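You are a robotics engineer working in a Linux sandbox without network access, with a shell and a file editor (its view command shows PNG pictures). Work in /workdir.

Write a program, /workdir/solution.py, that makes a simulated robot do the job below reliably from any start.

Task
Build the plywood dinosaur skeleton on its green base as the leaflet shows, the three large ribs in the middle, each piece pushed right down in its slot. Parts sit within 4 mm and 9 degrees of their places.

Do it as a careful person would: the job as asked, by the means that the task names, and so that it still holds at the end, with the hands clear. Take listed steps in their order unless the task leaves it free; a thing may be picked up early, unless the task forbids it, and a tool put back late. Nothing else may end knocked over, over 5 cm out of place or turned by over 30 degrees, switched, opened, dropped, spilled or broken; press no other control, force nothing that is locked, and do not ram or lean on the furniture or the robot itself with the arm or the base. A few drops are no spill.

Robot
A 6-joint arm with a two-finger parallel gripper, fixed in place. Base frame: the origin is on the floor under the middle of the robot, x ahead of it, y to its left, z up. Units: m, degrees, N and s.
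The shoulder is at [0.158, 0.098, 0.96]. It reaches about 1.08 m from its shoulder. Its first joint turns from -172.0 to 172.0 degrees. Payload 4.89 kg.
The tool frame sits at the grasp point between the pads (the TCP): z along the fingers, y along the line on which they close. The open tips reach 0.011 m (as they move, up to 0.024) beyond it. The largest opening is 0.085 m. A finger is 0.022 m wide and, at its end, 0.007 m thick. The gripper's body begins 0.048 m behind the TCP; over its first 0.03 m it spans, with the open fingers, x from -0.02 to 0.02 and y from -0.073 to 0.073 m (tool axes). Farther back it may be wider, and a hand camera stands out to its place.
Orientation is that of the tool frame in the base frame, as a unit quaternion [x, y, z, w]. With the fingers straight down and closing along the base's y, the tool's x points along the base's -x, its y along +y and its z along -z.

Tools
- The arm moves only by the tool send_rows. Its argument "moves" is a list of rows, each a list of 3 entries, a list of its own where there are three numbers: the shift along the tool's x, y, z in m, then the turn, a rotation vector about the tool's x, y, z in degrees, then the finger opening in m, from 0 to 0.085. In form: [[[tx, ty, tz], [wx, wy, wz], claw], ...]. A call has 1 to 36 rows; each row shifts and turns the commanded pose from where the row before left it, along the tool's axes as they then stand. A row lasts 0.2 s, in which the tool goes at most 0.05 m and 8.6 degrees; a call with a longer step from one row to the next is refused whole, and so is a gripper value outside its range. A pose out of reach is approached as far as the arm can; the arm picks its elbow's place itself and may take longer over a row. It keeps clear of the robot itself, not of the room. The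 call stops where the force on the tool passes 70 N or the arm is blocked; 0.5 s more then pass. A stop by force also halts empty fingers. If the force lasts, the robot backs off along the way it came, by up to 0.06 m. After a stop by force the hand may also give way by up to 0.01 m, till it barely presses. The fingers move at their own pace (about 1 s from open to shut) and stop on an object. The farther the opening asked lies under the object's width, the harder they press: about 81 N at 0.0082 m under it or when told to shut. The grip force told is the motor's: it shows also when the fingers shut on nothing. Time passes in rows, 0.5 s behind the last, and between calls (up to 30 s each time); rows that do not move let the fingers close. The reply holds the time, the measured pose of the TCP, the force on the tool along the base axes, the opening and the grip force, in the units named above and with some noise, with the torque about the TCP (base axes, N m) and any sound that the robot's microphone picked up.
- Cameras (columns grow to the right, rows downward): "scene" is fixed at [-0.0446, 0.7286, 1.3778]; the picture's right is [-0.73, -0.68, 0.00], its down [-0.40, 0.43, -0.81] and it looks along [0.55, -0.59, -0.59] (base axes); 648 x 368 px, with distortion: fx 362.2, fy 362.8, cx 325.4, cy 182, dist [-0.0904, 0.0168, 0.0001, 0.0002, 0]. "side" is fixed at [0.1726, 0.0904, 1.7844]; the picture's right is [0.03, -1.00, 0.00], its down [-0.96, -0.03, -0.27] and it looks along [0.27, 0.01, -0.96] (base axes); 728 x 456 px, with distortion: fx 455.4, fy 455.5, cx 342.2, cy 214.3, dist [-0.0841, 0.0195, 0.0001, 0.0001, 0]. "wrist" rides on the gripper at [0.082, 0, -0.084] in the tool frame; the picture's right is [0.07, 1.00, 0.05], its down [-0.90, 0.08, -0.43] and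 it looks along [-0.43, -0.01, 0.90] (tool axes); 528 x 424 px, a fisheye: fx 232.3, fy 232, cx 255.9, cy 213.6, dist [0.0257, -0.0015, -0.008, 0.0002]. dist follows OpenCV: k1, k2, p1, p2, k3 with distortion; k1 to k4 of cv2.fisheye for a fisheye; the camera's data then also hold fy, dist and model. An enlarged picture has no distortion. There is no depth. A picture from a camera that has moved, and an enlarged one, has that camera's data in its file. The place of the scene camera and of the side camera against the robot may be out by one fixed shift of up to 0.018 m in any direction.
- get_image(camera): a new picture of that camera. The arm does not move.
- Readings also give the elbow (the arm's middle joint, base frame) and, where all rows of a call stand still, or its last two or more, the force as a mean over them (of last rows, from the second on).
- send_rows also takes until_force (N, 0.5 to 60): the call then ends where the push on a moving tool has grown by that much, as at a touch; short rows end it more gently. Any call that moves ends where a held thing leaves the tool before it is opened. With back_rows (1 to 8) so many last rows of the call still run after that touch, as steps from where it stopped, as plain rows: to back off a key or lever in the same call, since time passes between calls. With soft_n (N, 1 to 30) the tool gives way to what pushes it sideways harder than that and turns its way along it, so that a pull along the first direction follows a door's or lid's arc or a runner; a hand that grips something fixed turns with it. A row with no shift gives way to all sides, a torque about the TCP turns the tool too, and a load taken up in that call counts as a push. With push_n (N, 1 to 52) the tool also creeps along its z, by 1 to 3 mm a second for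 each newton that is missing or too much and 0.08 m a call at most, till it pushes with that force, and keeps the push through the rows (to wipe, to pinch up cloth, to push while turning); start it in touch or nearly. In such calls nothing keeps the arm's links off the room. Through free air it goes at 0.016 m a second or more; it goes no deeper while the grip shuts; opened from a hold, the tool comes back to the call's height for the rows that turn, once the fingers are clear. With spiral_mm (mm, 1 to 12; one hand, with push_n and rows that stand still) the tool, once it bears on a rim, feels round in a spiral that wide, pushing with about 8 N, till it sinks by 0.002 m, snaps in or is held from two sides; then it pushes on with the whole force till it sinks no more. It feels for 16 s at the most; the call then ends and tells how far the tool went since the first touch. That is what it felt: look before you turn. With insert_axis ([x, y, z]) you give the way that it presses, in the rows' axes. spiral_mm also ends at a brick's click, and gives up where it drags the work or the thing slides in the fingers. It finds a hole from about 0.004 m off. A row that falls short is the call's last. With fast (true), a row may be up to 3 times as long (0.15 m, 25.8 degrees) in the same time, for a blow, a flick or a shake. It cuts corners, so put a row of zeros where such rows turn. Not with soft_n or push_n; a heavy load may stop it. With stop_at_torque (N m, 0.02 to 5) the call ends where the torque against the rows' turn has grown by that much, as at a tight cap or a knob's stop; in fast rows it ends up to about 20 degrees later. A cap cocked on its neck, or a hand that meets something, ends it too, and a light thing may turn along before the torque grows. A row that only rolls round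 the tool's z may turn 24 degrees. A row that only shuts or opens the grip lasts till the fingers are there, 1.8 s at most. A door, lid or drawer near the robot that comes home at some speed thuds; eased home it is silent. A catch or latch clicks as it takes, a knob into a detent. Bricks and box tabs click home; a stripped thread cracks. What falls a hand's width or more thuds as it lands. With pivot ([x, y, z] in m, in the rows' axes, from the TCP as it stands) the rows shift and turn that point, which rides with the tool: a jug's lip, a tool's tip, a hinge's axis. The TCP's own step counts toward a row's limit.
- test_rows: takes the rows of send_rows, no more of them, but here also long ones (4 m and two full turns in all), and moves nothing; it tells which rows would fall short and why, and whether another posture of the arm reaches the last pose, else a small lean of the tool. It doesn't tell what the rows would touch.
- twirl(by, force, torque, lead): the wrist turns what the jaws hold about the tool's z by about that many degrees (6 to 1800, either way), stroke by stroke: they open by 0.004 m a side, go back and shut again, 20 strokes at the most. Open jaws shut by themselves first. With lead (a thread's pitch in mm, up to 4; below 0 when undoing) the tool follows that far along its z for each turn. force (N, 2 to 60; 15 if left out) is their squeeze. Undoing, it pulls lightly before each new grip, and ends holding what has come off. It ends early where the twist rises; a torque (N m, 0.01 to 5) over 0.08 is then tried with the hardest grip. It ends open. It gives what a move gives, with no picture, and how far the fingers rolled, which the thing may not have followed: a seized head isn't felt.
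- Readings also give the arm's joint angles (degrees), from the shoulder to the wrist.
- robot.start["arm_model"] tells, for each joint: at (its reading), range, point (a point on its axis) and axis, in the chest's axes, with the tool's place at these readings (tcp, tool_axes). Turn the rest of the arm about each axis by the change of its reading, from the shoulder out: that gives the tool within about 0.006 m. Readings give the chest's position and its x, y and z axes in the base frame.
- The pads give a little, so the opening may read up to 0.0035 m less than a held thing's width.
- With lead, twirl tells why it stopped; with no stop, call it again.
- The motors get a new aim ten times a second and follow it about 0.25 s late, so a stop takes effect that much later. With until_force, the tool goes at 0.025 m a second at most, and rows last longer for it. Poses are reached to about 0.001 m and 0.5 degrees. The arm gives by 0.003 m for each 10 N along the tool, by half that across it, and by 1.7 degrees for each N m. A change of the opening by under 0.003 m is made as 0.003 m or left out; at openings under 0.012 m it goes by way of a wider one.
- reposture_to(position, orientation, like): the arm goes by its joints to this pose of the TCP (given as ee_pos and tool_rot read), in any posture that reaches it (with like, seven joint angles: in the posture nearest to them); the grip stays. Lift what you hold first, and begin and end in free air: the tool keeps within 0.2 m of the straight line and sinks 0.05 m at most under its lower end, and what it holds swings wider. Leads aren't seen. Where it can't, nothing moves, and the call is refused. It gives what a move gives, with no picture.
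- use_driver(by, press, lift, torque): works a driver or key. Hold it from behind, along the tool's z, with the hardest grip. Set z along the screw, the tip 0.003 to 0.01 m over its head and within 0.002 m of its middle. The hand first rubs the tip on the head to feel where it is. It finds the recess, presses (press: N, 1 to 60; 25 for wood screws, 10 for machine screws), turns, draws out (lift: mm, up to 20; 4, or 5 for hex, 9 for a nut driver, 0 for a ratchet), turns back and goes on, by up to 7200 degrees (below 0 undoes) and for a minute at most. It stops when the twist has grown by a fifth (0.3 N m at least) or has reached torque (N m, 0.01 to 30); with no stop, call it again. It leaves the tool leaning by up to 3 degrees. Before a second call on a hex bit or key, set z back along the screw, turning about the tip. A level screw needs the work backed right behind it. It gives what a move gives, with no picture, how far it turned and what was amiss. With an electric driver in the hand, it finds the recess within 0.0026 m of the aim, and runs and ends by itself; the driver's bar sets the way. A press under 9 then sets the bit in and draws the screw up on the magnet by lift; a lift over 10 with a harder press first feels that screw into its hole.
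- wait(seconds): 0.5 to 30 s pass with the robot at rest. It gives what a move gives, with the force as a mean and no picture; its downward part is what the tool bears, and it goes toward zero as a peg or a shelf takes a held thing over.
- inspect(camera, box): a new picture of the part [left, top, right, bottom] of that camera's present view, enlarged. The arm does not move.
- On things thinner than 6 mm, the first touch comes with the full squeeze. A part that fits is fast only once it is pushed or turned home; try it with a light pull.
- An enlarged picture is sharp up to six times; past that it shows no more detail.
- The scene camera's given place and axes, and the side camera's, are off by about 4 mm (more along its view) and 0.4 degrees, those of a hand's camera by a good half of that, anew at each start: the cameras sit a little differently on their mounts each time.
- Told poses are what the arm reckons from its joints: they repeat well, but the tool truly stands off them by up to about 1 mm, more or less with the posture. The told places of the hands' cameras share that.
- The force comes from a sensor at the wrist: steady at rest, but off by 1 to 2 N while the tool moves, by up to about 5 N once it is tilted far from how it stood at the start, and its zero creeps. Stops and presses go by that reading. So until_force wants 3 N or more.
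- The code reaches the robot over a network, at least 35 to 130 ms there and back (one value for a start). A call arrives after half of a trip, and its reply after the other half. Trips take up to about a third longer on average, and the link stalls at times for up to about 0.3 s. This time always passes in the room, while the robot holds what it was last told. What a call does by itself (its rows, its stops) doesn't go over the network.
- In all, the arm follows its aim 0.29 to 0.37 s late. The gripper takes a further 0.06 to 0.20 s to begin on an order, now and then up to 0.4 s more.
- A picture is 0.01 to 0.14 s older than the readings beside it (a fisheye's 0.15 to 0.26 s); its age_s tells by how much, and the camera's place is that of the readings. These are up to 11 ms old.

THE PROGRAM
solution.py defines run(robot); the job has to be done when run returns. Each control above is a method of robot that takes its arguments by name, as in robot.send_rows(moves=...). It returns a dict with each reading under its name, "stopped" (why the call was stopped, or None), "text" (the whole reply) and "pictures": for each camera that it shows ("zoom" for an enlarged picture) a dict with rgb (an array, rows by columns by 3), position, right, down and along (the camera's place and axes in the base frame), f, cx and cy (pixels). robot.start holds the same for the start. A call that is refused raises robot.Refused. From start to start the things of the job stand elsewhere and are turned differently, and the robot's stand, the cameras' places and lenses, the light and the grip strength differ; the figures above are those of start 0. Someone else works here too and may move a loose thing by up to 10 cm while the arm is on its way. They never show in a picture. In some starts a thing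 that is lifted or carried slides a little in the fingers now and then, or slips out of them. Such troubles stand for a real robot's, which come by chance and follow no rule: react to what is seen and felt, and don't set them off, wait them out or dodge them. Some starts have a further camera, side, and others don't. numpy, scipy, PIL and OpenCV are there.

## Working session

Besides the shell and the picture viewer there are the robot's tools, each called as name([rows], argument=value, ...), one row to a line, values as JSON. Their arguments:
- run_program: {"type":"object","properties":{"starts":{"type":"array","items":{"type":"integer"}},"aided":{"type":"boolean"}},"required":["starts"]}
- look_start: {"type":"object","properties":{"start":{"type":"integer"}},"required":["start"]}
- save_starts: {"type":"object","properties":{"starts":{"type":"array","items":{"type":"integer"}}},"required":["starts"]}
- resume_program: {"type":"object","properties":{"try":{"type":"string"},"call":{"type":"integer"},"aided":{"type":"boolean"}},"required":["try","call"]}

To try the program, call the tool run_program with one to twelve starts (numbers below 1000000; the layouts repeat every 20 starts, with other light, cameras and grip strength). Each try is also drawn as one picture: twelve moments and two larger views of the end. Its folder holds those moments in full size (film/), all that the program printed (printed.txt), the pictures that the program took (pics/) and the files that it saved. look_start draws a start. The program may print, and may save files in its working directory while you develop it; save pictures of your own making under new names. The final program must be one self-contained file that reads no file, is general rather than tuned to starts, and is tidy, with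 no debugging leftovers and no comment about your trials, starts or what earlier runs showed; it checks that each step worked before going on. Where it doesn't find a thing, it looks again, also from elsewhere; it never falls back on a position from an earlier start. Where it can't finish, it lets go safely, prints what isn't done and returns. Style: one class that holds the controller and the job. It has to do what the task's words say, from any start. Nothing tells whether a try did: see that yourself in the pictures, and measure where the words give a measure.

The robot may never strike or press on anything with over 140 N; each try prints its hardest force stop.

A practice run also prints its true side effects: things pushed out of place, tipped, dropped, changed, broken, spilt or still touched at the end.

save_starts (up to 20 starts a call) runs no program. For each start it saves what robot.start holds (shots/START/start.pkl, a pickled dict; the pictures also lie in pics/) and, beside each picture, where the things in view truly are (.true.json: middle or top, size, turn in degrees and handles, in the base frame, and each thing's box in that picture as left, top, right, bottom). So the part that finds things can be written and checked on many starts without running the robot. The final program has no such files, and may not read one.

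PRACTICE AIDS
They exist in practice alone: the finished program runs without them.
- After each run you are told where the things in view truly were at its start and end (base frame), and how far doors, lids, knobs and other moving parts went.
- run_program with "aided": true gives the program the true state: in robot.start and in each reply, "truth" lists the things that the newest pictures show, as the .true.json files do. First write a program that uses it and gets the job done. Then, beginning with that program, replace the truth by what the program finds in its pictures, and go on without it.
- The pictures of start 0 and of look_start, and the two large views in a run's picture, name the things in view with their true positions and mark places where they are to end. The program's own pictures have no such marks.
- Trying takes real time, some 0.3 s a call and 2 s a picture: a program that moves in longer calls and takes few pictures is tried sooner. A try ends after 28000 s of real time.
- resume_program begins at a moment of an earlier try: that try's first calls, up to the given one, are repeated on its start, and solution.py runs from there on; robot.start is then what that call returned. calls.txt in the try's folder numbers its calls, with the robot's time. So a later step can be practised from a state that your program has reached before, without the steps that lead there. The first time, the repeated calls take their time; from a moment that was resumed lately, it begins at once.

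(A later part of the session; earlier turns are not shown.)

```bash
cd /workdir && sed -n 520,940p solution.py
```

```text
def hand_boxes(tool, opening, margin=0.0):
    """Boxes around the fingers, the gripper and, last, its camera."""
    tip, inner = tip_reach(opening) / MM, opening / 2 / MM
    finger = [((-11, 11), (inner, inner + 7.5), (tip - 38, tip)),
              ((-8, 8), (inner + 7, inner + 14), (tip - 38, tip - 6)),
              ((-14, 14), (inner, inner + 31), (tip - 58, tip - 36)),
              ((-20, 20), (4, min(inner + 62, 73)), (-95, tip - 52))]
    other_finger = [(x, (-y[1], -y[0]), z) for x, y, z in finger]
    body = [((-20, 20), (-40, 40), (-80, -48)), ((-42, 42), (-44, 44), (-310, -76)),
            ((-60, -40), (-25, 25), (-125, -78)), ((42, 110), (-20, 20), (-130, -74))]
    return boxes_at(tool, finger + other_finger + body, margin)

def covered(view, bodies, stride=3):
    """The mask of the pixels behind which one of the bodies lies."""
    pixels = grid(np.arange(1, view.size[1], stride), np.arange(1, view.size[0], stride))[..., ::-1]
    eye = view.pose[:3, 3]
    hit = blocked(eye + 2 * rays_of(view, pixels), eye, bodies).reshape(pixels.shape[:2])
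    return cv2.resize(hit.astype(np.float32), tuple(view.size)) > 0


def paper_tint(views):
    """The warmth of the brightest pixels that are not washed out, which show the leaflet."""
    light, warmth = (np.concatenate([view.tints[tint][view.rgb.max(-1) < 248] for view in views])
                     for tint in ("white", "wood"))
    return np.median(warmth[light > np.percentile(light, 98)])


def likeness(view, tint):
    """From 0 to 1, how much each pixel looks like plywood or like the green base."""
    green = np.clip((view.tints["green"] - 0.2) / 0.1, 0, 1)
    if tint == "green":
        return green
    return np.clip((view.tints["wood"] - 0.03) / 0.12, 0, 1) * (1 - green)


def carve(views, masks, points):
    """For each point, how well the masks of all views that see it agree that it is filled."""
    doubt, count = np.zeros(points.shape[:-1], np.float32), 0
    for view, mask in zip(views, masks):
        pixels = project(view, points)
        values = sample(np.where(covered(view, view.screens), np.nan, mask), pixels)
        seen = in_picture(view, pixels, 6) & ~np.isnan(values)
        doubt += np.where(seen, 1 - values, 0)
        count = count + seen
    return np.exp(-6 * doubt / np.maximum(count, 1)) * (count >= 2)


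def filling(body, pitch):
    """Points that fill a body, in its own axes."""
    axes = [np.linspace(low, high, 2 * max(round((high - low) / pitch), 1) + 1)[1::2]
            for low, high in zip(body.low, body.high)]
    points = grid(*axes).reshape(-1, 3)
    return points[inside(body.outline, points[:, ::2])]


def upright_places(wood, points, bodies, count=4):
    """The upright poses at which a group of bodies best covers a carved grid of points."""
    pitch = length(points[1, 0, 0] - points[0, 0, 0])
    heights = points[0, 0, :, 2]
    filled = np.vstack([transform(body.pose, filling(body, 2 * MM)) for body in bodies])
    level = np.abs(filled[:, 2:] - heights).argmin(1)
    keep = np.abs(filled[:, 2] - heights[level]) <= 1.1 * MM
    filled, level = filled[keep], level[keep]
    contrast = (ndimage.gaussian_filter(wood, (0.7, 0.7, 0))
                - 0.6 * ndimage.gaussian_filter(wood, (5, 5, 0)))
    spectrum = fft.rfft2(contrast, axes=(0, 1))
    heading = np.arctan2(*(points[1, 0, 0] - points[0, 0, 0])[1::-1])
    results = []
    for yaw in np.arange(0, 360, 3) * DEG:
        cells = np.round(transform(frame(yaw=yaw), filled)[:, :2] / pitch).astype(int)
        pattern = np.zeros_like(contrast)
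        np.add.at(pattern, (cells[:, 0], cells[:, 1], level), 1 / len(cells))
        merit = fft.irfft2((spectrum * fft.rfft2(pattern, axes=(0, 1)).conj()).sum(2),
                           wood.shape[:2])
        cell = np.unravel_index(merit.argmax(), merit.shape)
        results.append((merit[cell], frame([*points[cell][0, :2], 0], heading + yaw)))
    poses = []
    for _, pose in sorted(results, key=lambda result: -result[0]):
        if all(length(pose[:3, 3] - other[:3, 3]) > 0.03
               or length(turn_between(pose, other)) > 25 * DEG for other in poses):
            poses.append(pose)
    return poses[:count]


def fit_together(views, bodies, spread, others=(), reaches=(4, 2, 1, 0.6, 0.4)):
    """The rigid motion that brings a group of bodies onto their edges in the views."""
    middle = np.mean([transform(body.pose, body.middle) for body in bodies], axis=0)

    def place(x):
        return [about(middle, x) @ body.pose for body in bodies], [view.pose for view in views]

    spread = np.array(spread) * np.repeat([MM, DEG], 3)
    return about(middle, fit(views, bodies, place, spread, others, reaches))


def find_leaflet(views, site):
    """A wedge for the leaflet, whose foot is the longest pale edge on the table beyond the site."""
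    pitch = 4 * MM
    floor = grid(np.arange(0.04, 0.36, pitch), np.arange(-0.42, 0.42, pitch), [0])[:, :, 0]
    images = [np.dstack([np.log(view.rgb[..., 0] + 10), view.tints["wood"]])
              + np.where(covered(view, view.screens), np.nan, 0)[..., None] for view in views]
    best = (0, None)
    for yaw in np.arange(-36, 37) * DEG:
        pose = site @ frame(yaw=yaw)
        total, count = 0, 1e-6
        for view, image in zip(views, images):
            pixels = project(view, transform(pose, floor))
            values = sample(image, pixels)
            rise = (values[3:] - values[:-3]).min(-1)
            seen = in_picture(view, pixels)[3:] & ~np.isnan(rise)
            total, count = total + np.where(seen, np.clip(rise, 0, 0.16) - 0.09, 0), count + seen
        run = np.cumsum(total / count, axis=1)
        gain = run - np.minimum.accumulate(run, axis=1)
        row, last = np.unravel_index(gain.argmax(), gain.shape)
        first = run[row, :last + 1].argmin()
        if gain[row, last] > best[0]:
            width = (last - first) * pitch
            foot = frame((floor[row + 1, first] + floor[row + 2, last]) / 2)
            best = (gain[row, last], prism(np.array(LEAFLET) * width, width, pose @ foot, "white"))
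    return best[1]


def skin(body, pitch):
    """Points on the surface of a body, in its own axes."""
    sides = np.roll(body.outline, -1, axis=0)
    rim = np.vstack([np.linspace(a, b, int(length(b - a) / pitch) + 1, endpoint=False)
                     for a, b in zip(body.outline, sides)])
    face = np.unique(filling(body, pitch)[:, ::2], axis=0)
    layers = np.linspace(body.low[1], body.high[1], int(body.thickness / pitch) + 2)
    return np.vstack([np.insert(rim, 1, y, axis=1) for y in layers]
                     + [np.insert(face, 1, y, axis=1) for y in layers[[0, -1]]])


def distances(body, points):
    """How far points lie outside a body's bounding box; below zero within it."""
    local = transform(inverse(body.pose), points)
    beyond = np.maximum(body.low - local, local - body.high)
    return length(np.maximum(beyond, 0)) + np.minimum(beyond.max(-1), 0)


def best_upright(views, group, marks, solid, points, others):
    """The best pose of a group as drawn, sought by its marks in a carved grid, and its merit."""
    def placed(bodies, pose):
        return [posed(body, pose @ body.drawn) for body in bodies]

    results = []
    for found in upright_places(solid, points, placed(marks, np.eye(4))):
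        near = sorted(views, key=lambda view: length((view.pose - found)[:2, 3]))[:5]
        for pose in (found, found @ frame(yaw=np.pi)):
            pose = fit_together(near, placed(group, pose), (5, 5, 0.1, 0.01, 0.01, 3), others,
                                (9, 6, 3, 1.5)) @ pose
            merit = agreement(near, placed(group, pose), others, doubt=100)
            results.append((merit, pose))
        if max(merit for merit, _ in results) > 0.8:
            break
    return max(results, key=lambda result: result[0])


def evidence(view, bodies):
    """For each pixel: 1 for wood that the bodies do not explain, -1 for no wood, else 0."""
    def near(bodies):
        return ndimage.binary_dilation(covered(view, bodies), iterations=2)

    wood = likeness(view, "wood")
    news = (~near([body for body in bodies if body.tint == "wood"])
            * (1 - 0.5 * near([body for body in bodies if body.tint == "white"])))
    return np.float32((wood - 1 + wood * news) * ~near(view.screens))


def blank_out(view, body):
    """Takes the wood's tint from the pixels on a body that have its prevailing colour."""
    mask = ndimage.binary_dilation(covered(view, [body]), iterations=3)
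    colours = np.log(view.rgb[mask] + 10)
    difference = length(colours - np.median(colours, axis=0))
    view.tints["wood"][mask] = np.minimum(view.tints["wood"][mask], difference - 0.2)


def stray_wood(views, bodies, centre):
    """Clouds of points, in wood that is none of the bodies, around a point on the table."""
    span = np.arange(-0.26, 0.26, 4 * MM)
    points = centre + grid(span, span, np.arange(3, 190, 4) * MM)
    masks = [evidence(view, bodies) for view in views]
    possible = [cv2.dilate(np.minimum(mask + 1, 1), None) for mask in masks]
    solid = carve(views, possible, points) > 0.5
    news = sum(sample(mask, project(view, points[solid])) for view, mask in zip(views, masks))
    paper = [posed(body, shifted(body.pose, 0.02 * UP)) for body in bodies if body.tint == "white"]
    taken = blocked(points[solid], points[solid], bodies + paper)
    solid[solid] = (news > 0.4 * len(views)) & ~taken
    labels, count = ndimage.label(ndimage.binary_dilation(solid, iterations=2))
    clouds = [points[solid][labels[solid] == label + 1] for label in range(count)]
    return sorted((cloud for cloud in clouds if len(cloud) > 20),
                  key=lambda cloud: length(cloud - centre).min() / 0.05
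                  - np.log(min(len(cloud), 200)))


def best_pose(views, piece, cloud, others):
    """The best pose of a piece that lies in any way within a cloud of points, and its merit."""
    masks = [cv2.GaussianBlur(evidence(view, others), (0, 0), 2) for view in views]
    masks = [np.where(mask < 0, 3 * mask, mask) for mask in masks]
    random = np.random.default_rng(0)
    points = random.permutation(filling(piece, 2 * MM))[:220]
    middle = points.mean(0)
    levers = np.sqrt(points.var(0).sum() - points.var(0))

    def merits(poses):
        total, world = 0, transform_each(poses, points)
        for view, mask in zip(views, masks):
            facing = np.abs(poses[:, :3, 1] @ unit(cloud.mean(0) - view.pose[:3, 3]))
            pixels = project(view, world)
            total += (sample(mask, pixels) * in_picture(view, pixels)).mean(1) * (facing + 0.35)
        return total

    turns = Rotation.from_quat(random.normal(size=(4000, 4))).as_rotvec()
    places = (random.choice(cloud, len(turns)) + 2 * cloud.mean(0)) / 3
    poses = np.vstack([[piece.pose], nudges(middle, np.hstack([places - middle, turns]))])
    scores = merits(poses)
    for count, rounds, stride in ((1000, 5, 7), (300, 14, 4), (100, 30, 2), (40, 40, 1)):
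        order = np.argsort(-scores)[:count]
        poses, scores = poses[order], scores[order]
        for _ in range(rounds):
            steps = random.normal(0, stride * MM, (count, 6)) / [1, 1, 1, *levers]
            trials = poses @ nudges(middle, steps * (random.random((count, 6)) < 0.6))
            trial_scores = merits(trials)
            better = trial_scores > scores
            poses[better], scores[better] = trials[better], trial_scores[better]

    results, tried = [], []
    for pose in poses[np.argsort(-scores)]:
        world = transform(pose, points)
        if len(tried) < 12 and all(tree.query(world)[0].max() > 6 * MM for tree in tried):
            tried.append(cKDTree(transform(pose, filling(piece, 2 * MM))))
            pose = fit_together(views, [posed(piece, pose)], (5, 5, 5, 8, 8, 8), others,
                                (5, 3, 2, 1, 0.8, 0.5)) @ pose
            results.append((agreement(views, [posed(piece, pose)], others, doubt=60), pose))
            if results[-1][0] > 0.9:
                break
    return max(results, key=lambda result: result[0])


def rolled(angle):
    return nudge([0, 0, 0, angle * DEG, 0, 0])


STANDING, LYING = [rolled(0)], [rolled(90), rolled(-90)]


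def tipping(piece):
    """Attitudes on the edge that a piece now has lowest, from which it sinks onto a face."""
    x, _, z = piece.pose[2, :3]
    return [rolled(angle) @ nudge([0, 0, 0, 0, np.arctan2(-x, z), 0]) for angle in (45, -45)]


def grip_on(point, across, width, along, pad, flaw=0.0):
    """A grip that puts a point of a piece at pad: so far beside and behind the tips' middle."""
    pose = axes_at(point, np.cross(across, along), along)
    return SimpleNamespace(pose=pose @ frame([-pad[0], 0, pad[1] - tip_reach(width)]),
                           point=point, width=width, opening=min(width + 9 * MM, OPEN),
                           by_faces=bool(across[1]), flaw=flaw)


def usual_grips(piece, mm):
    """The two grips from above on a piece."""
    (x, z), span, _ = GRIPS[piece.kind]
    across, width = (np.eye(3)[0], span * mm) if span else (np.eye(3)[1], piece.thickness)
    return [grip_on(np.array([x, 0, z + 8]) * mm, side * across, width, -UP, (0, 8 * mm))
            for side in (1, -1)]


def rim_contacts(piece):
    """Where a pad can touch the rim of a piece: points, normals, and how unsure the touch is."""
    corners = np.insert(piece.outline, 1, 0, axis=1)
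    following = np.roll(corners, -1, axis=0)
    normals = unit(np.cross([0, 1, 0], following - corners))
    found = []
    for a, b, normal, before in zip(corners, following, normals, np.roll(normals, 1, axis=0)):
        for point in np.linspace(a, b, 2 * int(length(b - a) / (2 * MM)) + 1)[2:-2]:
            found.append((point, normal, 2 * MM / min(length(point - a), length(point - b))))
        bend = np.arctan2(np.cross(normal, before)[1], normal @ before)
        for angle in np.arange(4 * DEG, bend, 8 * DEG):
            found.append((a, transform(nudge([0, 0, 0, 0, angle, 0]), normal), 1.5 + bend))
    return [np.array(column) for column in zip(*found)]


def pinches(piece):
    """Where two fingers can hold a piece: middle, direction, width, and how unsure the hold is."""
    flat = np.unique(filling(piece, 9 * MM)[:, ::2], axis=0)
    for offset in np.array([[1, 1], [1, -1], [-1, 1], [-1, -1]]) * 2.5 * MM:
        flat = flat[inside(piece.outline, flat + offset)]
    found = [(np.insert(point, 1, 0), np.eye(3)[1], piece.thickness, 0.0) for point in flat]

    points, normals, doubts = rim_contacts(piece)
    a, b = np.triu_indices(len(points), 1)
    chords, across = points[b] - points[a], unit(normals[b] - normals[a])
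    widths = (chords * across).sum(1)
    askew = np.arcsin(np.minimum(length(normals[a] + normals[b]) / 2, 1))
    offset = length(np.cross(chords, across)) / (0.6 * MM + 0.03 * np.abs(widths))
    flaws = askew / (3 * DEG) + offset + doubts[a] + doubts[b]
    good = np.flatnonzero((offset < 1) & (askew < 13 * DEG) & (widths > 5 * MM)
                          & (widths < OPEN - 7 * MM))
    taken = np.zeros((0, 2, 3))
    for i in good[np.argsort(flaws[good])]:
        ends = points[[a[i], b[i]]]
        if (length(taken - ends).max(1) > 4.5 * MM).all():
            taken = np.vstack([taken, [ends]])
            found.append((ends.mean(0), across[i] * [1, 0, 1], widths[i], flaws[i]))
    return found


def other_grips(piece):
    """All grips on a piece, from any side, with their flaws."""
    grips = []
    centre = filling(piece, 3 * MM).mean(0)
    for point, across, width, doubt in pinches(piece):
        first = UP if across[1] else np.eye(3)[1]
        for angle, side in product(np.arange(0, 360, 15 if across[1] else 9) * DEG, (1, -1)):
            along = first * np.cos(angle) + np.cross(across, first) * np.sin(angle)
            leading = np.sign(np.cross(side * across, along) @ first * (along @ first))
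            for rank, (x, z) in enumerate(((0, 9), (6, 5), (0, 2.5), (9, 2))):
                flaw = rank + doubt + length(point - centre) / 0.03
                grips.append(grip_on(point, side * across, width, along,
                                     (leading * x * MM, z * MM), flaw))
    return grips


def pushes(piece, direction):
    """Poses of the shut fingers behind a piece that is to go in a direction, the best first."""
    def flaw(way):
        return way[1] / 25 + abs(cross2(way[0] - own.mean(0), direction)) / (6 * MM)

    own = transform(piece.pose, piece.skin)
    tips = transform(piece.pose, filling(piece, 7 * MM)) - 0.015 * direction
    tips = tips[cKDTree(own[:, :2]).query(tips[:, :2])[0] > 5 * MM]
    ways = product(tips, (0, 25, 40, 54), range(0, 360, 30), range(0, 360, 90))
    for tip, lean, yaw, roll in sorted(ways, key=flaw):
        edge = bool(lean) * (7 if roll % 180 else 11) * MM
        tool = (frame(tip, yaw * DEG) @ nudge([0, 0, 0, 0, (180 - lean) * DEG, 0])
                @ frame([-edge, 0, -tip_reach(0)], roll * DEG))
        if not any(in_the_way(own, hand_boxes(tool, 0, 1 * MM), -APPROACH * tool[:3, 2], UP)):
            yield tool


def in_the_way(points, boxes, *shifts):
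    """How many points each of the boxes meets as it goes through a row of shifts."""
    stations = np.cumsum([np.zeros(3), *shifts], axis=0)
    for box in boxes:
        swept = (corners_of(box)[:, None] + stations).reshape(-1, 3)
        near = points
        for axis, (low, high) in enumerate(zip(swept.min(0), swept.max(0))):
            near = near[(near[:, axis] > low) & (near[:, axis] < high)]
        yield len(near) and np.any([blocked(near - a, near - b, [box])
                                    for a, b in zip(stations, stations[1:])], axis=0).sum()


def level_shifts(*lengths):
    """Shifts along the table by so many mm, in all directions."""
    return [np.array([np.cos(angle), np.sin(angle), 0]) * far * MM
            for far in lengths for angle in np.arange(0, 360, 20) * DEG]


def widened(points, margin):
    """The points, and copies of them that lie so far to four sides."""
    sides = np.array([[0, 0, 0], [1, 0, 0], [-1, 0, 0], [0, 1, 0], [0, -1, 0]])
    return (points[:, None] + sides * margin).reshape(-1, 3)


def can_hold(piece, grip, floor):
    """Whether the hand gets to a grip on a piece without meeting the piece or the floor."""
    tool = piece.pose @ grip.pose
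    own, back = transform(piece.pose, piece.skin), -APPROACH * tool[:3, 2]
    if lowest(hand_boxes(tool, grip.width)) < min(floor, own[:, 2].min()) - 0.7 * MM:
        return False
    return not (any(in_the_way(own, hand_boxes(tool, grip.width + 2.5 * MM), back))
                or any(in_the_way(own, hand_boxes(tool, grip.opening, 1.2 * MM), back, UP)))


def centred(in_hand, grip):
    """A piece's pose in the tool's axes once the fingers have drawn it into their middle."""
    pad = transform(in_hand, grip.point)
    turn = np.cross((in_hand @ grip.pose)[:3, 1], [0, 1, 0])
    return about(pad, [0, -pad[1], 0, *turn]) @ in_hand


def pose_between_pads(view, piece, tool, grip, others):
    """The pose of a held piece after the slide between the pads that best suits its edges."""
    in_hand = inverse(tool) @ piece.pose
    pad = transform(in_hand, grip.point)
    lever = length(piece.skin - grip.point).max()

    def fitted(start, spread, reaches):
        def place(x):
            return [tool @ about(pad, x) @ start], [view.pose]

        spread = np.array(spread) * np.repeat([MM, DEG], 3)
        (pose,), _ = place(fit([view], [piece], place, spread, others, reaches))
        return agreement([view], [posed(piece, pose)], others), pose

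    down = unit(UP @ tool[:3, :3] * [-1, 0, -1])
    slides = grid(np.arange(-1.5, 11, 0.5), [-0.6, 0, 0.6], np.arange(-12, 13)).reshape(-1, 3)
    steps = np.hstack([slides[:, :2] @ [down, np.cross(down, [0, 1, 0])],
                       slides[:, 2:] * [0, 0.6 / lever, 0]]) * MM
    poses = nudges(pad, steps) @ in_hand
    edges = edge_points(view, piece, [piece], spacing=3)
    pixels = project(view, transform_each(tool @ poses, edges.local))
    image = np.log(view.rgb + 10)
    rise = sample(image, pixels + 1.2 * edges.normals) - sample(image, pixels - 1.2 * edges.normals)
    telling = (pixels * edges.normals).sum(-1).std(0) > 0.4 * MM * edges.scale
    merit = np.tanh(length(rise) / 0.15)[:, telling].sum(1) / (telling.sum() + 10)
    play = 0.1 if grip.by_faces else 1
    best = fitted(poses[np.argmax(merit - np.abs(slides) @ [0.004, 0.04, 0.008])],
                  (0.3, 0.3, 0.5, play, 0.5 * MM / lever / DEG, play), (0.9, 0.6, 0.4))

    # A piece that is held by its edges may also have tipped in its own plane.
    if not grip.by_faces and best[0] < 0.7:
        for tilt, rise in product((0, -7, 7), (0, -4, 4)):
            tipped = fitted(about(pad, [0, 0, rise * MM, tilt * DEG, 0, 0]) @ in_hand,
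                            (0.2, 1, 3, 5, 3, 1), (4, 2, 1, 0.6, 0.4))
            if tipped[0] > max(best[0] + 0.1, 0.75):
                best = tipped
    return best[1]
```

```bash
cd /workdir && sed -n 940,1370p solution.py
```

```text
    return best[1]


class SkeletonBuilder:
    """The arm's controller and the job."""

    def __init__(self, robot):
        self.robot = robot
        self.reading = robot.start
        self.aim = self.tool
        self.opening = OPEN
        model = robot.start["arm_model"]
        joints = np.array(model["point"])
        self.pivot = joints[0] + robot.start["chest position"]
        self.sidestep = (joints[5] - joints[0]) @ model["axis"][1]
        links = length(np.cross(np.diff(joints, axis=0), model["axis"][1]))
        self.arm_length = links[2] + links[3] - 3 * MM
        self.wrist_length = abs((joints[6] - joints[5]) @ model["axis"][5])
        self.hand_length = (model["tcp"] - joints[5]) @ model["axis"][6]
        self.lens = view_of(robot.start["pictures"]["wrist"])
        self.mount = inverse(self.tool) @ self.lens.pose
        self.correction = np.eye(4)
        self.paper = 0.0
        self.mm = MM
        self.site = self.table = self.base = self.leaflet = None
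        self.kit, self.built = [], []
        self.held = self.grip = self.in_hand = None

    # The arm

    @property
    def tool(self):
        """The tool's measured pose."""
        pose = frame(self.reading["ee_pos"])
        pose[:3, :3] = Rotation.from_quat(self.reading["tool_rot"]).as_matrix()
        return pose

    def wrist(self, position, along):
        """The wrist's pose for a tool that points along a direction. Its x leads to the forearm."""
        centre = position - self.hand_length * along
        x, y, _ = centre - self.pivot
        swing = np.arctan2(y, x) - np.arcsin(min(self.sidestep / np.hypot(x, y), 1))
        hinge = np.array([-np.sin(swing), np.cos(swing), 0])
        inward = unit(np.cross(hinge, along))
        return axes_at(centre, inward, np.cross(inward, hinge))

    def hand(self, position, twist=0.0, along=-UP):
        """The tool's pose with the last joint turned from the middle of its range by twist."""
        return axes_at(position, self.wrist(position, along)[:3, 0], along) @ frame(yaw=-twist)

    def twist(self, pose):
        return yaw_of(inverse(pose) @ self.hand(pose[:3, 3], along=pose[:3, 2]))

    def arm_boxes(self, pose, opening, margin=0.0):
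        spans = [((-45, 150), (-45, 55), (-50, 50)), ((50, 150), (-180, 0), (-50, 50))]
        return (hand_boxes(pose, opening, margin)
                + boxes_at(self.wrist(pose[:3, 3], pose[:3, 2]), spans, margin))

    def within_reach(self, pose):
        """The pose, shifted toward or away from the robot as far as the arm needs it to be."""
        wrist = self.wrist(pose[:3, 3], pose[:3, 2])
        outward = np.cross(wrist[:3, 1], UP)
        end = transform(wrist, [self.wrist_length, 0, 0]) - self.pivot
        stretch = np.clip(end @ outward, FOLDED_ARM, np.sqrt(self.arm_length ** 2 - end[2] ** 2))
        return shifted(pose, (stretch - end @ outward) * outward)

    def rows_through(self, poses, step=0.04, turn_step=8 * DEG):
        """Rows that lead through the poses in straight lines, as far as the arm reaches."""
        way = [self.aim]
        for here, pose in zip([self.aim, *poses], poses):
            shift, turn = (pose - here)[:3, 3], turn_between(here, pose)
            count = int(max(length(shift) / step, length(turn) / turn_step)) + 1
            way += [self.within_reach(shifted(here, shift * part) @ nudge([0, 0, 0, *turn * part]))
                    for part in np.arange(1, count + 1) / count]
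        return [[(inverse(a) @ b)[:3, 3].round(8).tolist(),
                 (turn_between(a, b) / DEG).round(6).tolist(), float(self.opening)]
                for a, b in zip(way, way[1:])]

    def move(self, *poses, step=0.04, rest=0, **options):
        """Moves through the poses, then rests for some rows. Tells whether it went all the way."""
        rows = self.rows_through(poses + poses[-1:] * rest, step)
        for first in range(0, len(rows), 36):
            self.reading = self.robot.send_rows(moves=rows[first:first + 36], **options)
            arrived = not self.reading["stopped"] and "out of reach" not in self.reading["text"]
            if not arrived:
                break

        # The next rows start from the commanded pose, which lies close to the measured one.
        tool = self.tool
        goal = self.within_reach(poses[-1]) if arrived else tool
        self.aim = (shifted(tool, np.clip((goal - tool)[:3, 3], -0.5 * MM, 0.5 * MM))
                    @ nudge([0, 0, 0, *np.clip(turn_between(tool, goal), -0.004, 0.004)]))
        if self.held and ("left the tool" in self.reading["text"]
                          or self.reading["grip_width"] < PLY * self.mm / 3):
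            self.held.pose, self.held = tool @ self.in_hand, None
            raise InterruptedError("a piece slipped out of the fingers")
        return arrived

    def set_opening(self, opening):
        self.opening = opening
        self.move(self.aim, rest=1)

    # Room to move

    def bodies(self, *without):
        """All that is known to stand on the table."""
        known = [self.leaflet] + [body for body in self.kit if body.known]
        return [body for body in known if not any(body is other for other in (None, *without))]

    def load(self, pose=None):
        """The held piece, with the tool where it is or at another pose."""
        return posed(self.held, (self.tool if pose is None else pose) @ self.in_hand)

    def slabs(self):
        """The table, the wall behind the leaflet, and the boxes among the bodies."""
        wall = block((1, 4, 2), self.leaflet.pose @ frame([self.leaflet.high[0] + 0.52, 0, 0]))
        return [self.table, wall] + [body for body in self.bodies() if len(body.outline) == 4]

    def obstacles(self, *without):
        """Points on the bodies. Those of slabs lie a little low, as finger tips may skim them."""
        return np.vstack([np.zeros((0, 3))] + [
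            transform(body.pose, body.skin) - 2 * MM * UP * (len(body.outline) == 4)
            for body in self.bodies(*without)])

    def is_roomy(self, pose, points, margin):
        """Whether the arm and what it holds keep a margin from the points."""
        boxes = self.arm_boxes(pose, max(self.reading["grip_width"], self.opening))
        if self.held:
            boxes.append(self.load(pose))
        points = points[points[:, 2] > lowest(boxes) - margin]
        return all(distances(box, points).min(initial=1) > margin for box in boxes)

    def raised(self, pose):
        """A pose above the given one at which the hand and its load are over the whole kit."""
        boxes = hand_boxes(pose, self.opening)
        if self.held:
            boxes.append(self.load(pose))
        top = max((corners_of(body)[:, 2].max() for body in self.bodies(self.leaflet)), default=0)
        top = max(top, self.site[2, 3] + 126 * self.mm)
        pose, points = shifted(pose, max(top + 0.018 - lowest(boxes), 0) * UP), self.obstacles()
        while not self.is_roomy(pose, points, 0.015):
            pose = shifted(pose, 0.01 * UP)
        return pose

    def crossing(self, start, goal, height, count):
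        """Poses on the way from a start to a goal, no lower than a height."""
        ends = [[*pose[:2, 3], max(pose[2, 3], height), *pose[:3, 2], self.twist(pose)]
                for pose in (start, goal)]
        return [self.hand(x[:3], x[6], unit(x[3:6])) for x in np.linspace(*ends, count)]

    def travel(self, goal, detour=True):
        """Goes up, across above all that stands on the table, and down to a pose.

        Where the arm cannot follow that way, it goes over the middle of the site instead.
        """
        height, points = goal[2, 3], self.obstacles()
        while not all(self.is_roomy(pose, points, 0.012)
                      for pose in self.crossing(self.aim, goal, height, 16)):
            height += 0.01
        if self.move(*self.crossing(self.aim, goal, height, 5), goal, rest=2):
            return True
        return (detour and self.site is not None
                and self.travel(self.raised(self.hand(self.site[:3, 3])), False)
                and self.travel(goal, False))

    def can_reach(self, pose):
        """Whether the arm gets to a pose from above."""
        if any((self.within_reach(end) - end).any() for end in (pose, backed_off(pose))):
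            return False
        way = [*self.crossing(self.aim, shifted(pose, 0.12 * UP), 0, 5), pose]
        rows = self.rows_through(way, 0.2, 40 * DEG)
        return pose[2, 2] < -0.99 or "fall short" not in self.robot.test_rows(moves=rows)["text"]

    # Looking

    def wrist_view(self, picture):
        hand = hand_boxes(self.tool, self.reading["grip_width"], 1 * MM)
        return view_of(picture, self.correction, hand[:-1], self.paper)

    def past_load(self, view):
        """The view with the held piece among the things that hide a part of it."""
        return changed(view, screens=[*view.screens, self.load()]) if self.held else view

    def glance(self):
        """The hand camera's whole picture."""
        picture = self.robot.get_image(camera="wrist")["pictures"]["wrist"]
        return self.past_load(self.wrist_view(picture))

    def close_up(self, points):
        """An enlarged picture of these points from the hand camera."""
        size = self.lens.size
        pixels = project(self.lens, points, self.tool @ self.mount @ self.correction)
        middle = np.clip((pixels.min(0) + pixels.max(0)) / 2, 40, size - 40)
        half = np.maximum(np.ptp(pixels, axis=0) / 2, size / 12)
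        box = [int(v) for v in (*np.maximum(middle - half, 0), *np.minimum(middle + half, size))]
        return self.wrist_view(self.robot.inspect(camera="wrist", box=box)["pictures"]["zoom"])

    def sight(self, piece, margin):
        """A close-up of an upright piece that shows its face."""
        poses = [self.raised(axes_at(middle_of(piece), side * unit(piece.pose[:3, 1] * [1, 1, 0]),
                                     -UP)) for side in (1, -1)]
        self.travel(min(poses, key=lambda pose: abs(self.twist(pose))))
        return self.close_up(corners_of(piece, margin))

    def circle(self, point, look):
        """Views of a point from three sides, for which the hand stays near the kit."""
        views = []
        local = transform(inverse(self.site), point)
        point = transform(self.site, np.clip(local, [-0.25, -0.58, 0], [0.2, 0.58, 0]))
        twists = np.array([-120, 0, 120]) * DEG
        for twist in twists[::-1] if self.twist(self.aim) > 0 else twists:
            self.travel(self.raised(self.hand(point, twist) @ frame([0.04, 0, 0])))
            views.append(look())
        return views

    # Finding the kit

    def site_at(self, point):
        """A frame at a point, with its x leading away from the robot."""
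        return frame(point, np.arctan2(*(point - self.pivot)[1::-1]))

    def measure_base(self, guess):
        """Measures the base, the kit's size and how the hand camera truly sits."""
        site = self.site_at(np.append(guess[:2], self.robot.start["ee_pos"][2]))
        views, lines = [], []
        for side in (-0.1, 0.1):
            place = transform(site, [-0.06, side, 0])
            self.travel(self.hand(place))
            view = self.glance()
            patches = green_patches(view)
            if not patches:
                return False
            lines.append((view.pose[:3, 3], patches[0][:3, 3]))
            views.append(self.close_up(corners_of(block(np.array(BASE) * MM, patches[0]), 0.015)))
        top = meeting_point(lines)
        scale = length(top - lines[1][0]) / length(lines[1][1] - lines[1][0])
        base = block(np.array(BASE) * scale * MM, frame(top - 12 * MM * UP, yaw_of(patches[0])),
                     "green")
        above = top + 0.14 * UP
        for twist in (-100, 100, 0):
            self.travel(self.hand(above, twist * DEG))
            views.append(self.close_up(corners_of(base, 0.015)))

        def place(x):
            return ([base.pose @ nudge(x[:6]) @ np.diag([1 + x[6]] * 3 + [1])],
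                    [view.pose @ nudge(x[7:]) for view in views])

        spread = [0.02, 0.02, 0.02, 0.001, 0.001, 0.1, 0.08, *[0.003] * 3, *[0.004] * 3]
        x = fit(views, [base], place, spread, reaches=(15, 10, 6, 3, 3, 1.5, 1.5, 0.8, 0.8, 0.8))
        (pose,), cameras = place(x)
        views = [posed(view, camera) for view, camera in zip(views, cameras)]
        if agreement(views, [posed(base, pose)]) < 0.6:
            return False
        self.mm = scale * (1 + x[6]) * MM
        base = block(np.array(BASE) * self.mm, frame(pose[:3, 3], yaw_of(pose)), "green")
        slots = np.array([[66, 24, 16], [66, -24, 16], [-66, 41, 16], [-66, -41, 16]]) * self.mm
        base.pose = min((base.pose, base.pose @ frame(yaw=np.pi)), key=lambda pose: sum(
            sample(view.tints["white"], project(view, transform(pose, slots))).sum()
            for view in views))

        # Pictures cannot tell the camera's place along the tool, but a touch on the base can.
        axis = views[-1].pose[:3, :3].T @ UP
        top = transform(base.pose, base.high * UP) + tip_reach(0) * UP
        self.opening = 0.0
        self.move(self.hand(top + 0.02 * UP), rest=4)
        touched = not self.move(shifted(self.aim, -0.04 * UP), step=0.002, until_force=4)
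        error = self.tool[2, 3] - top[2]
        self.opening = OPEN
        self.move(shifted(self.aim, 0.15 * UP))
        self.correction = nudge(x[7:]) @ frame(error * axis)
        self.base = posed(base, shifted(base.pose, error * UP))
        self.site = self.site_at(self.base.pose[:3, 3])
        return touched

    def find_base(self):
        for camera in ("scene", "side", "wrist"):
            if camera in self.robot.start["pictures"]:
                picture = self.robot.get_image(camera=camera)["pictures"][camera]
                for patch in green_patches(view_of(picture))[:1]:
                    if self.measure_base(patch[:3, 3]):
                        return
        raise RuntimeError("the green base was not found")

    def draw_kit(self):
        """Draws the kit to size, each holder standing at the table's height over the origin."""
        def add(body, kind, group):
            vars(body).update(kind=kind, group=group, drawn=body.pose, known=False)
            self.kit.append(body)

        floor = frame(self.site[2, 3] * UP)
        self.table = block((4, 4, 0.1), shifted(floor, -0.1 * UP))
        add(self.base, "base", "skeleton")
        self.base.drawn, self.base.known = floor, True
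        for name, (boxes, pieces) in HOLDERS.items():
            for size, place, tint in boxes:
                pose = shifted(floor, np.array(place) * self.mm)
                add(block(np.array(size) * self.mm, pose, tint), name, name)
            for kind, place in pieces:
                pose = shifted(floor, np.array(place) * self.mm)
                thickness = SKULL_THICKNESS if kind == "skull" else PLY
                piece = prism(outline_of(kind) * self.mm, thickness * self.mm, pose, "wood")
                add(piece, kind, name)

    def members(self, name):
        return [body for body in self.kit if body.group == name]

    def overview(self, offset):
        """Whole pictures of the table from its near side and from its far side."""
        views = []
        row = np.linspace(-0.42, 0.42, 5) + offset
        for x, twist, sides in ((0.03, 150, row), (-0.11, 0, row[::-1])):
            for y in sides:
                place = transform(self.site, [x, y, 0.24])
                self.travel(self.raised(self.hand(place, twist * DEG)))
                views.append(self.glance())
        change = paper_tint(views)
        self.paper += change
        for view in views:
            view.tints["wood"] -= change
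        return views

    def survey(self, names, offset=0.0):
        """Looks over the whole table for groups that stand as they are drawn."""
        views = self.overview(offset)
        self.leaflet = find_leaflet(views, self.site) or self.leaflet
        for body in self.kit:
            body.known &= body.group not in names
        tint = "green" if "skeleton" in names else "wood"
        heights = np.arange(20, 95, 10) if tint == "wood" else np.array([15])
        points = transform(self.site, grid(np.arange(-130, 120) * 3 * MM,
                                           np.arange(-225, 225) * 3 * MM, heights * self.mm))
        solid = carve(views, [cv2.dilate(likeness(view, tint), None) for view in views], points)
        for name in names:
            group, others = self.members(name), self.bodies()
            filled = solid > 0.05
            for body in self.bodies(self.leaflet):
                solid[filled] *= distances(body, points[filled]) > 8 * MM
            marks = [body for body in group if body.tint == tint]
            merit, pose = best_upright(views, group, marks, solid, points, others)
            if merit > 0.55:
                for body in group:
                    body.pose, body.known = pose @ body.drawn, True

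    def align(self, views, bodies, spread, least, reaches=(4, 2, 1, 0.6, 0.4), start=np.eye(4)):
        """Moves bodies, as one, onto their edges if the views agree well enough with that."""
        def moved(motion):
            return [posed(body, motion @ body.pose) for body in bodies]

        others = self.bodies(*bodies)
        motion = fit_together(views, moved(start), spread, others, reaches) @ start
        if agreement(views, moved(motion), others) < least:
            return False
        for body in bodies:
            body.pose = motion @ body.pose
        return True

    def follow(self, views, name, least=0.6):
        """Aligns a holder or the base, with its pieces, even if it was shoved by a few cm."""
        group = self.members(name)
        if self.align(views, group, ON_TABLE, 0.8):
            return True
        shove = fit_together(views, group[:1], (20, 20, 0.1, 0.02, 0.02, 8), self.bodies(*group),
                             (30, 20, 12, 7, 4))
        return (self.align(views, group, ON_TABLE, 0.7, start=shove)
                or self.align(views, group, ON_TABLE, least))

    def sightings(self, piece):
        """Where a lost piece may be: close-ups, a cloud of points, and the bodies around it."""
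        def on_table(point):
            return np.append(point[:2], self.site[2, 3])

        last, radius = on_table(middle_of(piece)), length(piece.high - piece.low) / 2 + 0.03
        centres = list(transform(self.site, [[0, y, 0] for y in (-0.6, -0.3, 0, 0.3, 0.6)]))
        centres.sort(key=lambda centre: length(centre - last))
        for centre in [last] * (piece.pose is not piece.drawn) + centres:
            views = self.circle(centre, self.glance)
            for name in {body.group for body in self.bodies(self.leaflet)
                         if length(middle_of(body) - centre) < 0.25} - {"loose"}:
                self.follow(views, name, 0.7)
            for hint in stray_wood(views, self.bodies(), centre)[:4]:
                spot = hint.mean(0)
                views = self.circle(spot, lambda: self.close_up(widened(hint, 0.05)))
                cloud = np.vstack([hint, *stray_wood(views, self.bodies(), on_table(spot))])
                yield views, cloud[length(cloud - spot) < radius], self.bodies()

        # On the wooden holder, a piece stands out by its shade alone.
        plate = self.members("backbone holder")[0]
        views = self.circle(middle_of(plate), lambda: self.close_up(corners_of(plate, 0.03)))
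        for view in views:
            blank_out(view, plate)
        others = [*self.bodies(plate), changed(plate, tint="black")]
        for cloud in stray_wood(views, others, on_table(middle_of(plate)))[:4]:
            yield views, cloud, others

    def search(self, piece):
        """Finds a piece that may lie in any way, beginning where it last was."""
        piece.known, piece.group = False, "loose"
        self.opening = OPEN
        for views, cloud, others in self.sightings(piece):
            merit, pose = best_pose(views, piece, cloud, others)
            if merit > 0.68:
                piece.pose, piece.known = pose, True
                return
        raise RuntimeError(f"the {piece.kind} was not found")

    def locate(self, piece):
        """Makes sure where a piece is, and looks for it if it is not where it was."""
        if piece.group in HOLDERS:
            for offset in (0.05, -0.08, None):
                if piece.known:
                    view = self.sight(piece, 0.04)
                    if self.follow([view], piece.group):
                        if self.align([view], [piece], IN_HOLDER, 0.55, (1, 0.6)):
                            return
                        break
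                if offset:
                    self.survey([piece.group], offset)
        elif piece.known and piece.pose[2, 2] > 0.99:
            if self.align([self.sight(piece, 0.015)], [piece], IN_SLOT, 0.45):
                return
        self.search(piece)

    # Choosing a grip

    def seats(self, kind, x, z, turn):
        """The places of a piece in the skeleton: two if it may face either way."""
        # Beyond the legs the backbone gives way, and a deep push would lever it out of them.
        push, force, leeway = (4, 12, 6) if abs(x) < 70 else (1.5, 6, 3)
        return [SimpleNamespace(host=self.base, depth=GRIPS[kind][2] * self.mm,
                                local=frame(np.array([x, 0, z]) * self.mm, (turn + flip) * DEG),
                                push=push * MM, pace=3 * MM, force=force, leeway=leeway * MM)
```

```bash
cd /workdir && sed -n 1370,1740p solution.py
```

```text
                                push=push * MM, pace=3 * MM, force=force, leeway=leeway * MM)
                for flip in ((0, 180) if kind in HALF_OUTLINES else (0,))]

    def free_places(self, piece, rests):
        """Places for a piece in these attitudes: on the table among the kit, then on a holder."""
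        points = self.obstacles(piece)
        supports = [(self.site[2, 3], points[points[:, 2] < self.site[2, 3] + 0.01])]
        supports += [(corners_of(body)[:, 2].max(), corners_of(body))
                     for body in self.bodies() if body.tint == "black"]
        places = []
        for level, extent in supports:
            hull = cv2.convexHull(np.float32(extent[:, :2]))[:, 0]
            crowd = cKDTree(points[points[:, 2] > level, :2])
            spots = grid(*map(np.arange, hull.min(0), hull.max(0), (0.01, 0.01))).reshape(-1, 2)
            chosen = []
            for spot in spots[np.argsort(-crowd.query(spots)[0])]:
                if (len(chosen) < 16 and cv2.pointPolygonTest(hull, spot.tolist(), True) > 0.045
                        and all(length(spot - other) > 0.035 for other in chosen)):
                    chosen.append(spot)
            for spot, rest, yaw in product(chosen, rests, range(0, 360, 15)):
                rest = rest @ frame(-piece.middle)
                height = level - transform(rest, piece.starts)[:, 2].min()
                pose = frame([*spot, height], yaw * DEG) @ rest
                if crowd.query(transform(pose, piece.skin[::7])[:, :2])[0].min() > 0.012:
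                    places.append(SimpleNamespace(
                        host=self.table, depth=0.0, local=inverse(self.table.pose) @ pose,
                        push=6 * MM, pace=1 * MM, force=5, leeway=6 * MM))
        return places

    def can_enter(self, tool, opening, width, points):
        """Whether the open hand can come along its axis to a pose, and shut to a width there."""
        if -tool[2, 2] < np.cos(MOST_LEAN) or abs(self.twist(tool)) > 166 * DEG:
            return False
        arm = self.arm_boxes(tool, opening, 1.2 * MM)
        corners = np.vstack([corners_of(box) for box in hand_boxes(tool, width) + arm[-2:]])
        return not (any(distances(slab, corners).min() < -1.5 * MM for slab in self.slabs())
                    or any(in_the_way(points, arm, -APPROACH * tool[:3, 2], UP)))

    def has_room(self, tool, grip, points):
        """Whether the hand gets to a grip at this pose, and straight up or down with it."""
        boxes = self.arm_boxes(tool, grip.opening, 1.2 * MM) + hand_boxes(tool, grip.width)[:5:4]
        return (self.can_enter(tool, grip.opening, grip.width, points)
                and not any(in_the_way(points, boxes, UP)))

    def choices(self, piece, grips, places, points, verdicts):
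        """The places that a piece can be brought to among points, each with the best grip."""
        def passes(test, key, *arguments):
            key = test.__name__, id(grip), key.tobytes()
            if key not in verdicts:
                verdicts[key] = test(*arguments)
            return verdicts[key]

        def fits(pose):
            return (passes(can_hold, pose[2], posed(piece, pose), grip, self.site[2, 3])
                    and passes(self.has_room, pose, pose @ grip.pose, grip, points))

        def reaches(pose):
            return passes(self.can_reach, pose, pose @ grip.pose)

        alongs = np.array([grip.pose[:3, 2] for grip in grips])
        flaws = np.array([grip.flaw for grip in grips])
        for place in places:
            start, end = ends = np.array([piece.pose, place.host.pose @ place.local])
            leans = np.arccos(np.clip(-alongs @ ends[:, 2, :3].T, -1, 1))
            costs = flaws + ((leans / (25 * DEG)) ** 2).sum(1)
            usable = np.flatnonzero((leans.max(1) < MOST_LEAN) & np.isfinite(flaws))
            for index in usable[np.argsort(costs[usable])]:
                grip = grips[index]
                if not fits(start) or fits(end) and not reaches(start):
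                    flaws[index] = np.inf
                elif fits(end) and reaches(end):
                    twists = [self.twist(tool) for tool in ends @ grip.pose]
                    yield SimpleNamespace(grip=grip, place=place, pose=end,
                                          cost=costs[index] + length(twists) / 3)
                    break

    def plan(self, piece, seats):
        """A grip and where it takes the piece: to its seat, or else to where it lies better."""
        points, verdicts = self.obstacles(piece), {}

        def ways(body, grips, places, later=0):
            for way in self.choices(body, grips, places, points, verdicts):
                way.cost += later
                yield way

        def cost(found):
            return min((way.cost for way in found), default=np.inf)

        def onward(body):
            found = list(ways(body, grips, seats))
            return found if cost(found) < 16 else [*found, *islice(ways(body, grips, stands, 3), 4)]

        def by_lying():
            for way in ways(piece, grips, self.free_places(piece, LYING)):
                way.cost += cost(onward(posed(piece, way.pose)))
                if way.cost < np.inf:
                    yield way

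        usual = usual_grips(piece, self.mm)
        found = [way for grip in usual for way in ways(piece, [grip], seats)]
        if not found:
            grips = other_grips(piece)
            stands = [] if piece.kind == "backbone" else self.free_places(piece, STANDING)[:72]
            found = onward(piece)
        if cost(found) > 17:
            found += islice(by_lying(), 12)
        if cost(found) > 24:
            slants = self.free_places(piece, tipping(piece))[:200]
            found += islice(ways(piece, grips, slants, 18), 12)
        best = min(found, key=lambda way: way.cost, default=None)
        return best

    def way_out(self, piece):
        """The shift along the table after which a gripped piece has least in its way up."""
        points = self.obstacles(piece)
        points = widened(points[points[:, 2] > self.site[2, 3] + 20 * self.mm], 3 * MM)
        boxes = [piece, *hand_boxes(self.tool, self.reading["grip_width"])]
        own = transform(piece.pose, piece.skin)
        in_slot = any(distances(slab, own).min() < -1.5 * MM for slab in self.slabs())
        if in_slot or not any(in_the_way(points, [piece], UP)):
            return np.zeros(3)
        return min(level_shifts(0, 12, 25, 50, 80), key=lambda shift: length(shift) / (4 * MM)
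                   + sum(in_the_way(points, boxes, 3 * MM * UP, shift, UP)))

    # Building

    def best_push(self, piece):
        """Where the shut fingers begin and end a push that takes a piece toward the open."""
        points = self.obstacles(piece)
        own = transform(piece.pose, piece.skin)
        tall = points[points[:, 2] > own[:, 2].min() + 3 * MM]
        crowd = cKDTree(tall[:, :2])

        def crowding(shift):
            return (sum(in_the_way(tall, [piece], shift)) * MM
                    - np.minimum(crowd.query((own + shift)[::5, :2])[0], 0.05).mean())

        for shift in sorted(level_shifts(25, 50), key=crowding)[:20]:
            stroke = shift + 5 * MM * unit(shift)
            for start in pushes(piece, unit(shift)):
                if (self.can_enter(start, 0, 0, points)
                        and not any(in_the_way(points, self.arm_boxes(start, 0, MM), stroke))
                        and self.can_reach(start)):
                    return start, shifted(start, stroke)
        return None, None

    def push_out(self, piece):
        """Pushes a piece out of a place where it cannot be gripped. Tells whether it got at it."""
        start, end = self.best_push(piece)
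        if start is None:
            return False
        piece.known, piece.group = False, "loose"
        self.opening = 0.0
        if self.travel(backed_off(start)):
            if self.move(start, step=0.002, until_force=5):
                self.move(end, step=0.004, until_force=5)
                self.move(start, step=0.008)
            self.move(backed_off(start), step=0.01)
        return True

    def pick(self, piece, way):
        """Grips a piece and lifts it. Tells whether it is in the hand."""
        grip = way.grip
        goal = piece.pose @ grip.pose
        before = backed_off(goal)
        self.opening = grip.opening
        if not self.travel(before):
            return False
        creep = [goal @ frame(-gap * MM * UP) for gap in (4, 3, 2, 1, 0, 0)]
        self.move(*creep, step=0.003, until_force=6)
        if length((self.tool - goal)[:3, 3]) < 3 * MM:
            self.set_opening(0.0)
        if not -3.7 * MM < self.reading["grip_width"] - grip.width < 4 * MM:
            self.set_opening(grip.opening)
            self.move(before, step=0.01)
            return False
        shift = self.way_out(piece)
        self.held, self.grip = piece, grip
        self.in_hand = centred(inverse(self.tool) @ piece.pose, grip)
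        piece.known, piece.group = False, "loose"

        # A piece that has fallen askew into a slot is wedged there until it is turned square.
        askew = sum(yaw_of(pose @ inverse(piece.pose)) * is_near(piece, pose, 0.05, 25 * DEG)
                    for pose in (way.pose, way.pose @ frame(yaw=np.pi)))
        free = about(middle_of(piece), [0, 0, 3 * MM, 0, 0, askew]) @ self.aim
        self.move(free, shifted(free, shift), shifted(free, shift + 0.027 * UP), step=0.01)
        return True

    def measure_grip(self, points=()):
        """Measures how the held piece sits. The close-up that it gives also shows the points."""
        view = self.close_up(np.vstack([corners_of(self.load(), 0.015), *points]))
        pose = pose_between_pads(view, self.load(), self.tool, self.grip, self.bodies())
        self.in_hand = inverse(self.tool) @ pose
        return self.past_load(view)

    def grip_agreement(self):
        """How well the held piece is seen to sit where it was last measured."""
        view = self.close_up(corners_of(self.load(), 0.015))
        return agreement([view], [self.load()], self.bodies(), doubt=30)

    def line_up(self, goal):
        """Goes to a pose, and evens out the arm's own error at the foot of the held piece."""
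        self.move(goal, rest=2)
        for _ in range(3):
            miss = ((goal - self.tool) @ self.in_hand)[:3, 3] * [1, 1, 0]
            if np.abs(miss).max() < 0.55 * MM:
                return
            self.move(shifted(self.aim, miss), rest=2)

    def put(self, place):
        """Pushes the held piece down into a place and lets go. Tells whether it went in."""
        def goal(height, aside=(0, 0)):
            pose = place.host.pose @ place.local @ frame(np.append(aside, 0) * MM)
            return shifted(pose @ inverse(self.in_hand), height * UP)

        skeleton = self.members("skeleton") * (place.host is self.base)
        for offset in (0.05, -0.08, None):
            if not self.travel(self.raised(goal(0))):
                return False
            wide = self.measure_grip([corners_of(body, 0.01) for body in skeleton])
            if not skeleton or self.follow([wide], "skeleton", 0.5):
                break
            if not offset:
                raise RuntimeError("the skeleton no longer looks as it was built")
            self.survey(["skeleton"], offset)
            for body in skeleton:
                body.known = True

        for aside in PROBES:
            self.move(goal(place.depth + 0.01), rest=2)
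            close = self.measure_grip()
            if skeleton:
                self.align([wide, close], skeleton, ON_TABLE, 0.45, (2, 1, 0.6, 0.4))
            self.line_up(goal(place.depth + 3 * MM, aside))
            unmoved = self.grip_agreement()
            self.move(shifted(self.aim, -(place.depth + 3 * MM + place.push) * UP),
                      step=place.pace, rest=2, until_force=place.force)
            if (self.tool - goal(0))[2, 3] < place.leeway and self.grip_agreement() > unmoved / 2:
                self.held.pose = place.host.pose @ place.local
                self.let_go()
                return True
        return False

    def let_go(self):
        self.held.known, self.held = True, None
        self.set_opening(self.grip.opening)
        self.move(backed_off(self.aim), step=0.015)

    def set_aside(self):
        """Sets the held piece down on a free place, or else on whatever is below it."""
        points, grip = self.obstacles(), self.grip
        for place in self.free_places(self.held, STANDING + LYING):
            piece = posed(self.held, place.host.pose @ place.local)
            if (can_hold(piece, grip, self.site[2, 3])
                    and self.has_room(piece.pose @ grip.pose, grip, points)
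                    and self.can_reach(piece.pose @ grip.pose)):
                if self.put(place):
                    return
                break
        self.move(shifted(self.aim, -0.3 * UP), step=1.5 * MM, until_force=4)
        self.held.pose = self.load().pose
        self.let_go()

    def bring(self, piece, places):
        """Puts a piece in one of the places, and tries again until it is seen there.

        Gives that place, or None if the hand cannot get at the piece.
        """
        set_down, shoves = False, 0
        for _ in range(10):
            self.locate(piece)
            for place in places:
                if set_down and is_near(piece, place.host.pose @ place.local, 3 * MM, 6 * DEG):
                    return place
            way, set_down = self.plan(piece, places), False
            try:
                if not way:
                    shoves += 1
                    if shoves > 2 or not self.push_out(piece):
                        return None
                elif self.pick(piece, way):
                    set_down = self.put(way.place)
                    if not set_down:
                        self.set_aside()
            except InterruptedError:
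                print(f"The {piece.kind} slipped out of the fingers.")
        raise RuntimeError(f"the {piece.kind} could not be put in its place")

    def dig_out(self, piece):
        """Takes the last pieces off the skeleton, until one that fell under them is free."""
        def stand_aside(body):
            body.group = "loose"
            return self.bring(body, self.free_places(body, STANDING)[:72])

        while len(self.built) > 3 and distances(self.base, middle_of(piece)) < 0.04:
            if stand_aside(self.built.pop()) and stand_aside(piece):
                return
        raise RuntimeError(f"the {piece.kind} cannot be reached where it lies")

    def spare(self, kind):
        return next(body for body in self.kit if body.kind == kind and body.group != "skeleton")

    def clear_site(self):
        """Moves the skull aside if the skeleton would grow over it, or too close to grip it."""
        def free_grips(pose, margin):
            if any(in_the_way(widened(points, margin), [posed(skull, pose)], UP)):
                return 0
            return sum(self.has_room(pose @ grip.pose, grip, widened(points, margin))
                       for grip in usual_grips(skull, self.mm))

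        skull = self.spare("skull")
        points = np.vstack([transform(self.base.pose @ self.seats(*step)[0].local,
                                      self.spare(step[0]).skin) for step in STEPS[:-2]]
                           + [self.obstacles(*self.kit)])
        if not skull.known:
            self.locate(skull)
        if not free_grips(skull.pose, 3 * MM):
            places = list(islice((place for place in self.free_places(skull, STANDING)
                                  if free_grips(place.host.pose @ place.local, 0.012) == 2), 12))
            if places:
                self.bring(skull, places)

    def add(self, kind, x, z, turn):
        """One step of the leaflet."""
        piece = self.spare(kind)
        seat = self.bring(piece, self.seats(kind, x, z, turn))
        if seat:
            piece.pose, piece.drawn = self.base.pose @ seat.local, self.base.drawn @ seat.local
            piece.group = "skeleton"
            self.built.append(piece)
        else:
            self.dig_out(piece)

    def review(self):
        """Looks at the skeleton from three sides and names the pieces that are out of place."""
        skeleton = self.members("skeleton")
        points = np.vstack([corners_of(body, 0.01) for body in skeleton])
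        views = self.circle(self.base.pose[:3, 3], lambda: self.close_up(points))
        self.follow(views, "skeleton")
        for piece in self.built:
            seat = piece.pose
            if not (self.align(views, [piece], IN_SLOT, 0.45)
                    and is_near(piece, seat, 4 * MM, 9 * DEG)):
                print(f"Not done: a {piece.kind} is no longer in its place.")

    def build(self):
        try:
            self.find_base()
            self.draw_kit()
            self.survey(list(HOLDERS))
            self.clear_site()
            while len(self.built) < len(STEPS):
                self.add(*STEPS[len(self.built)])
            self.review()
        except (RuntimeError, self.robot.Refused) as trouble:
            missing = ", ".join(step[0] for step in STEPS[len(self.built):])
            print(f"Stopped: {trouble}. Not put in: {missing}.")
        finally:
            if self.held:
                with suppress(InterruptedError):
                    self.set_aside()
            self.move(shifted(self.aim, 0.05 * UP))


def run(robot):
    SkeletonBuilder(robot).build()
```

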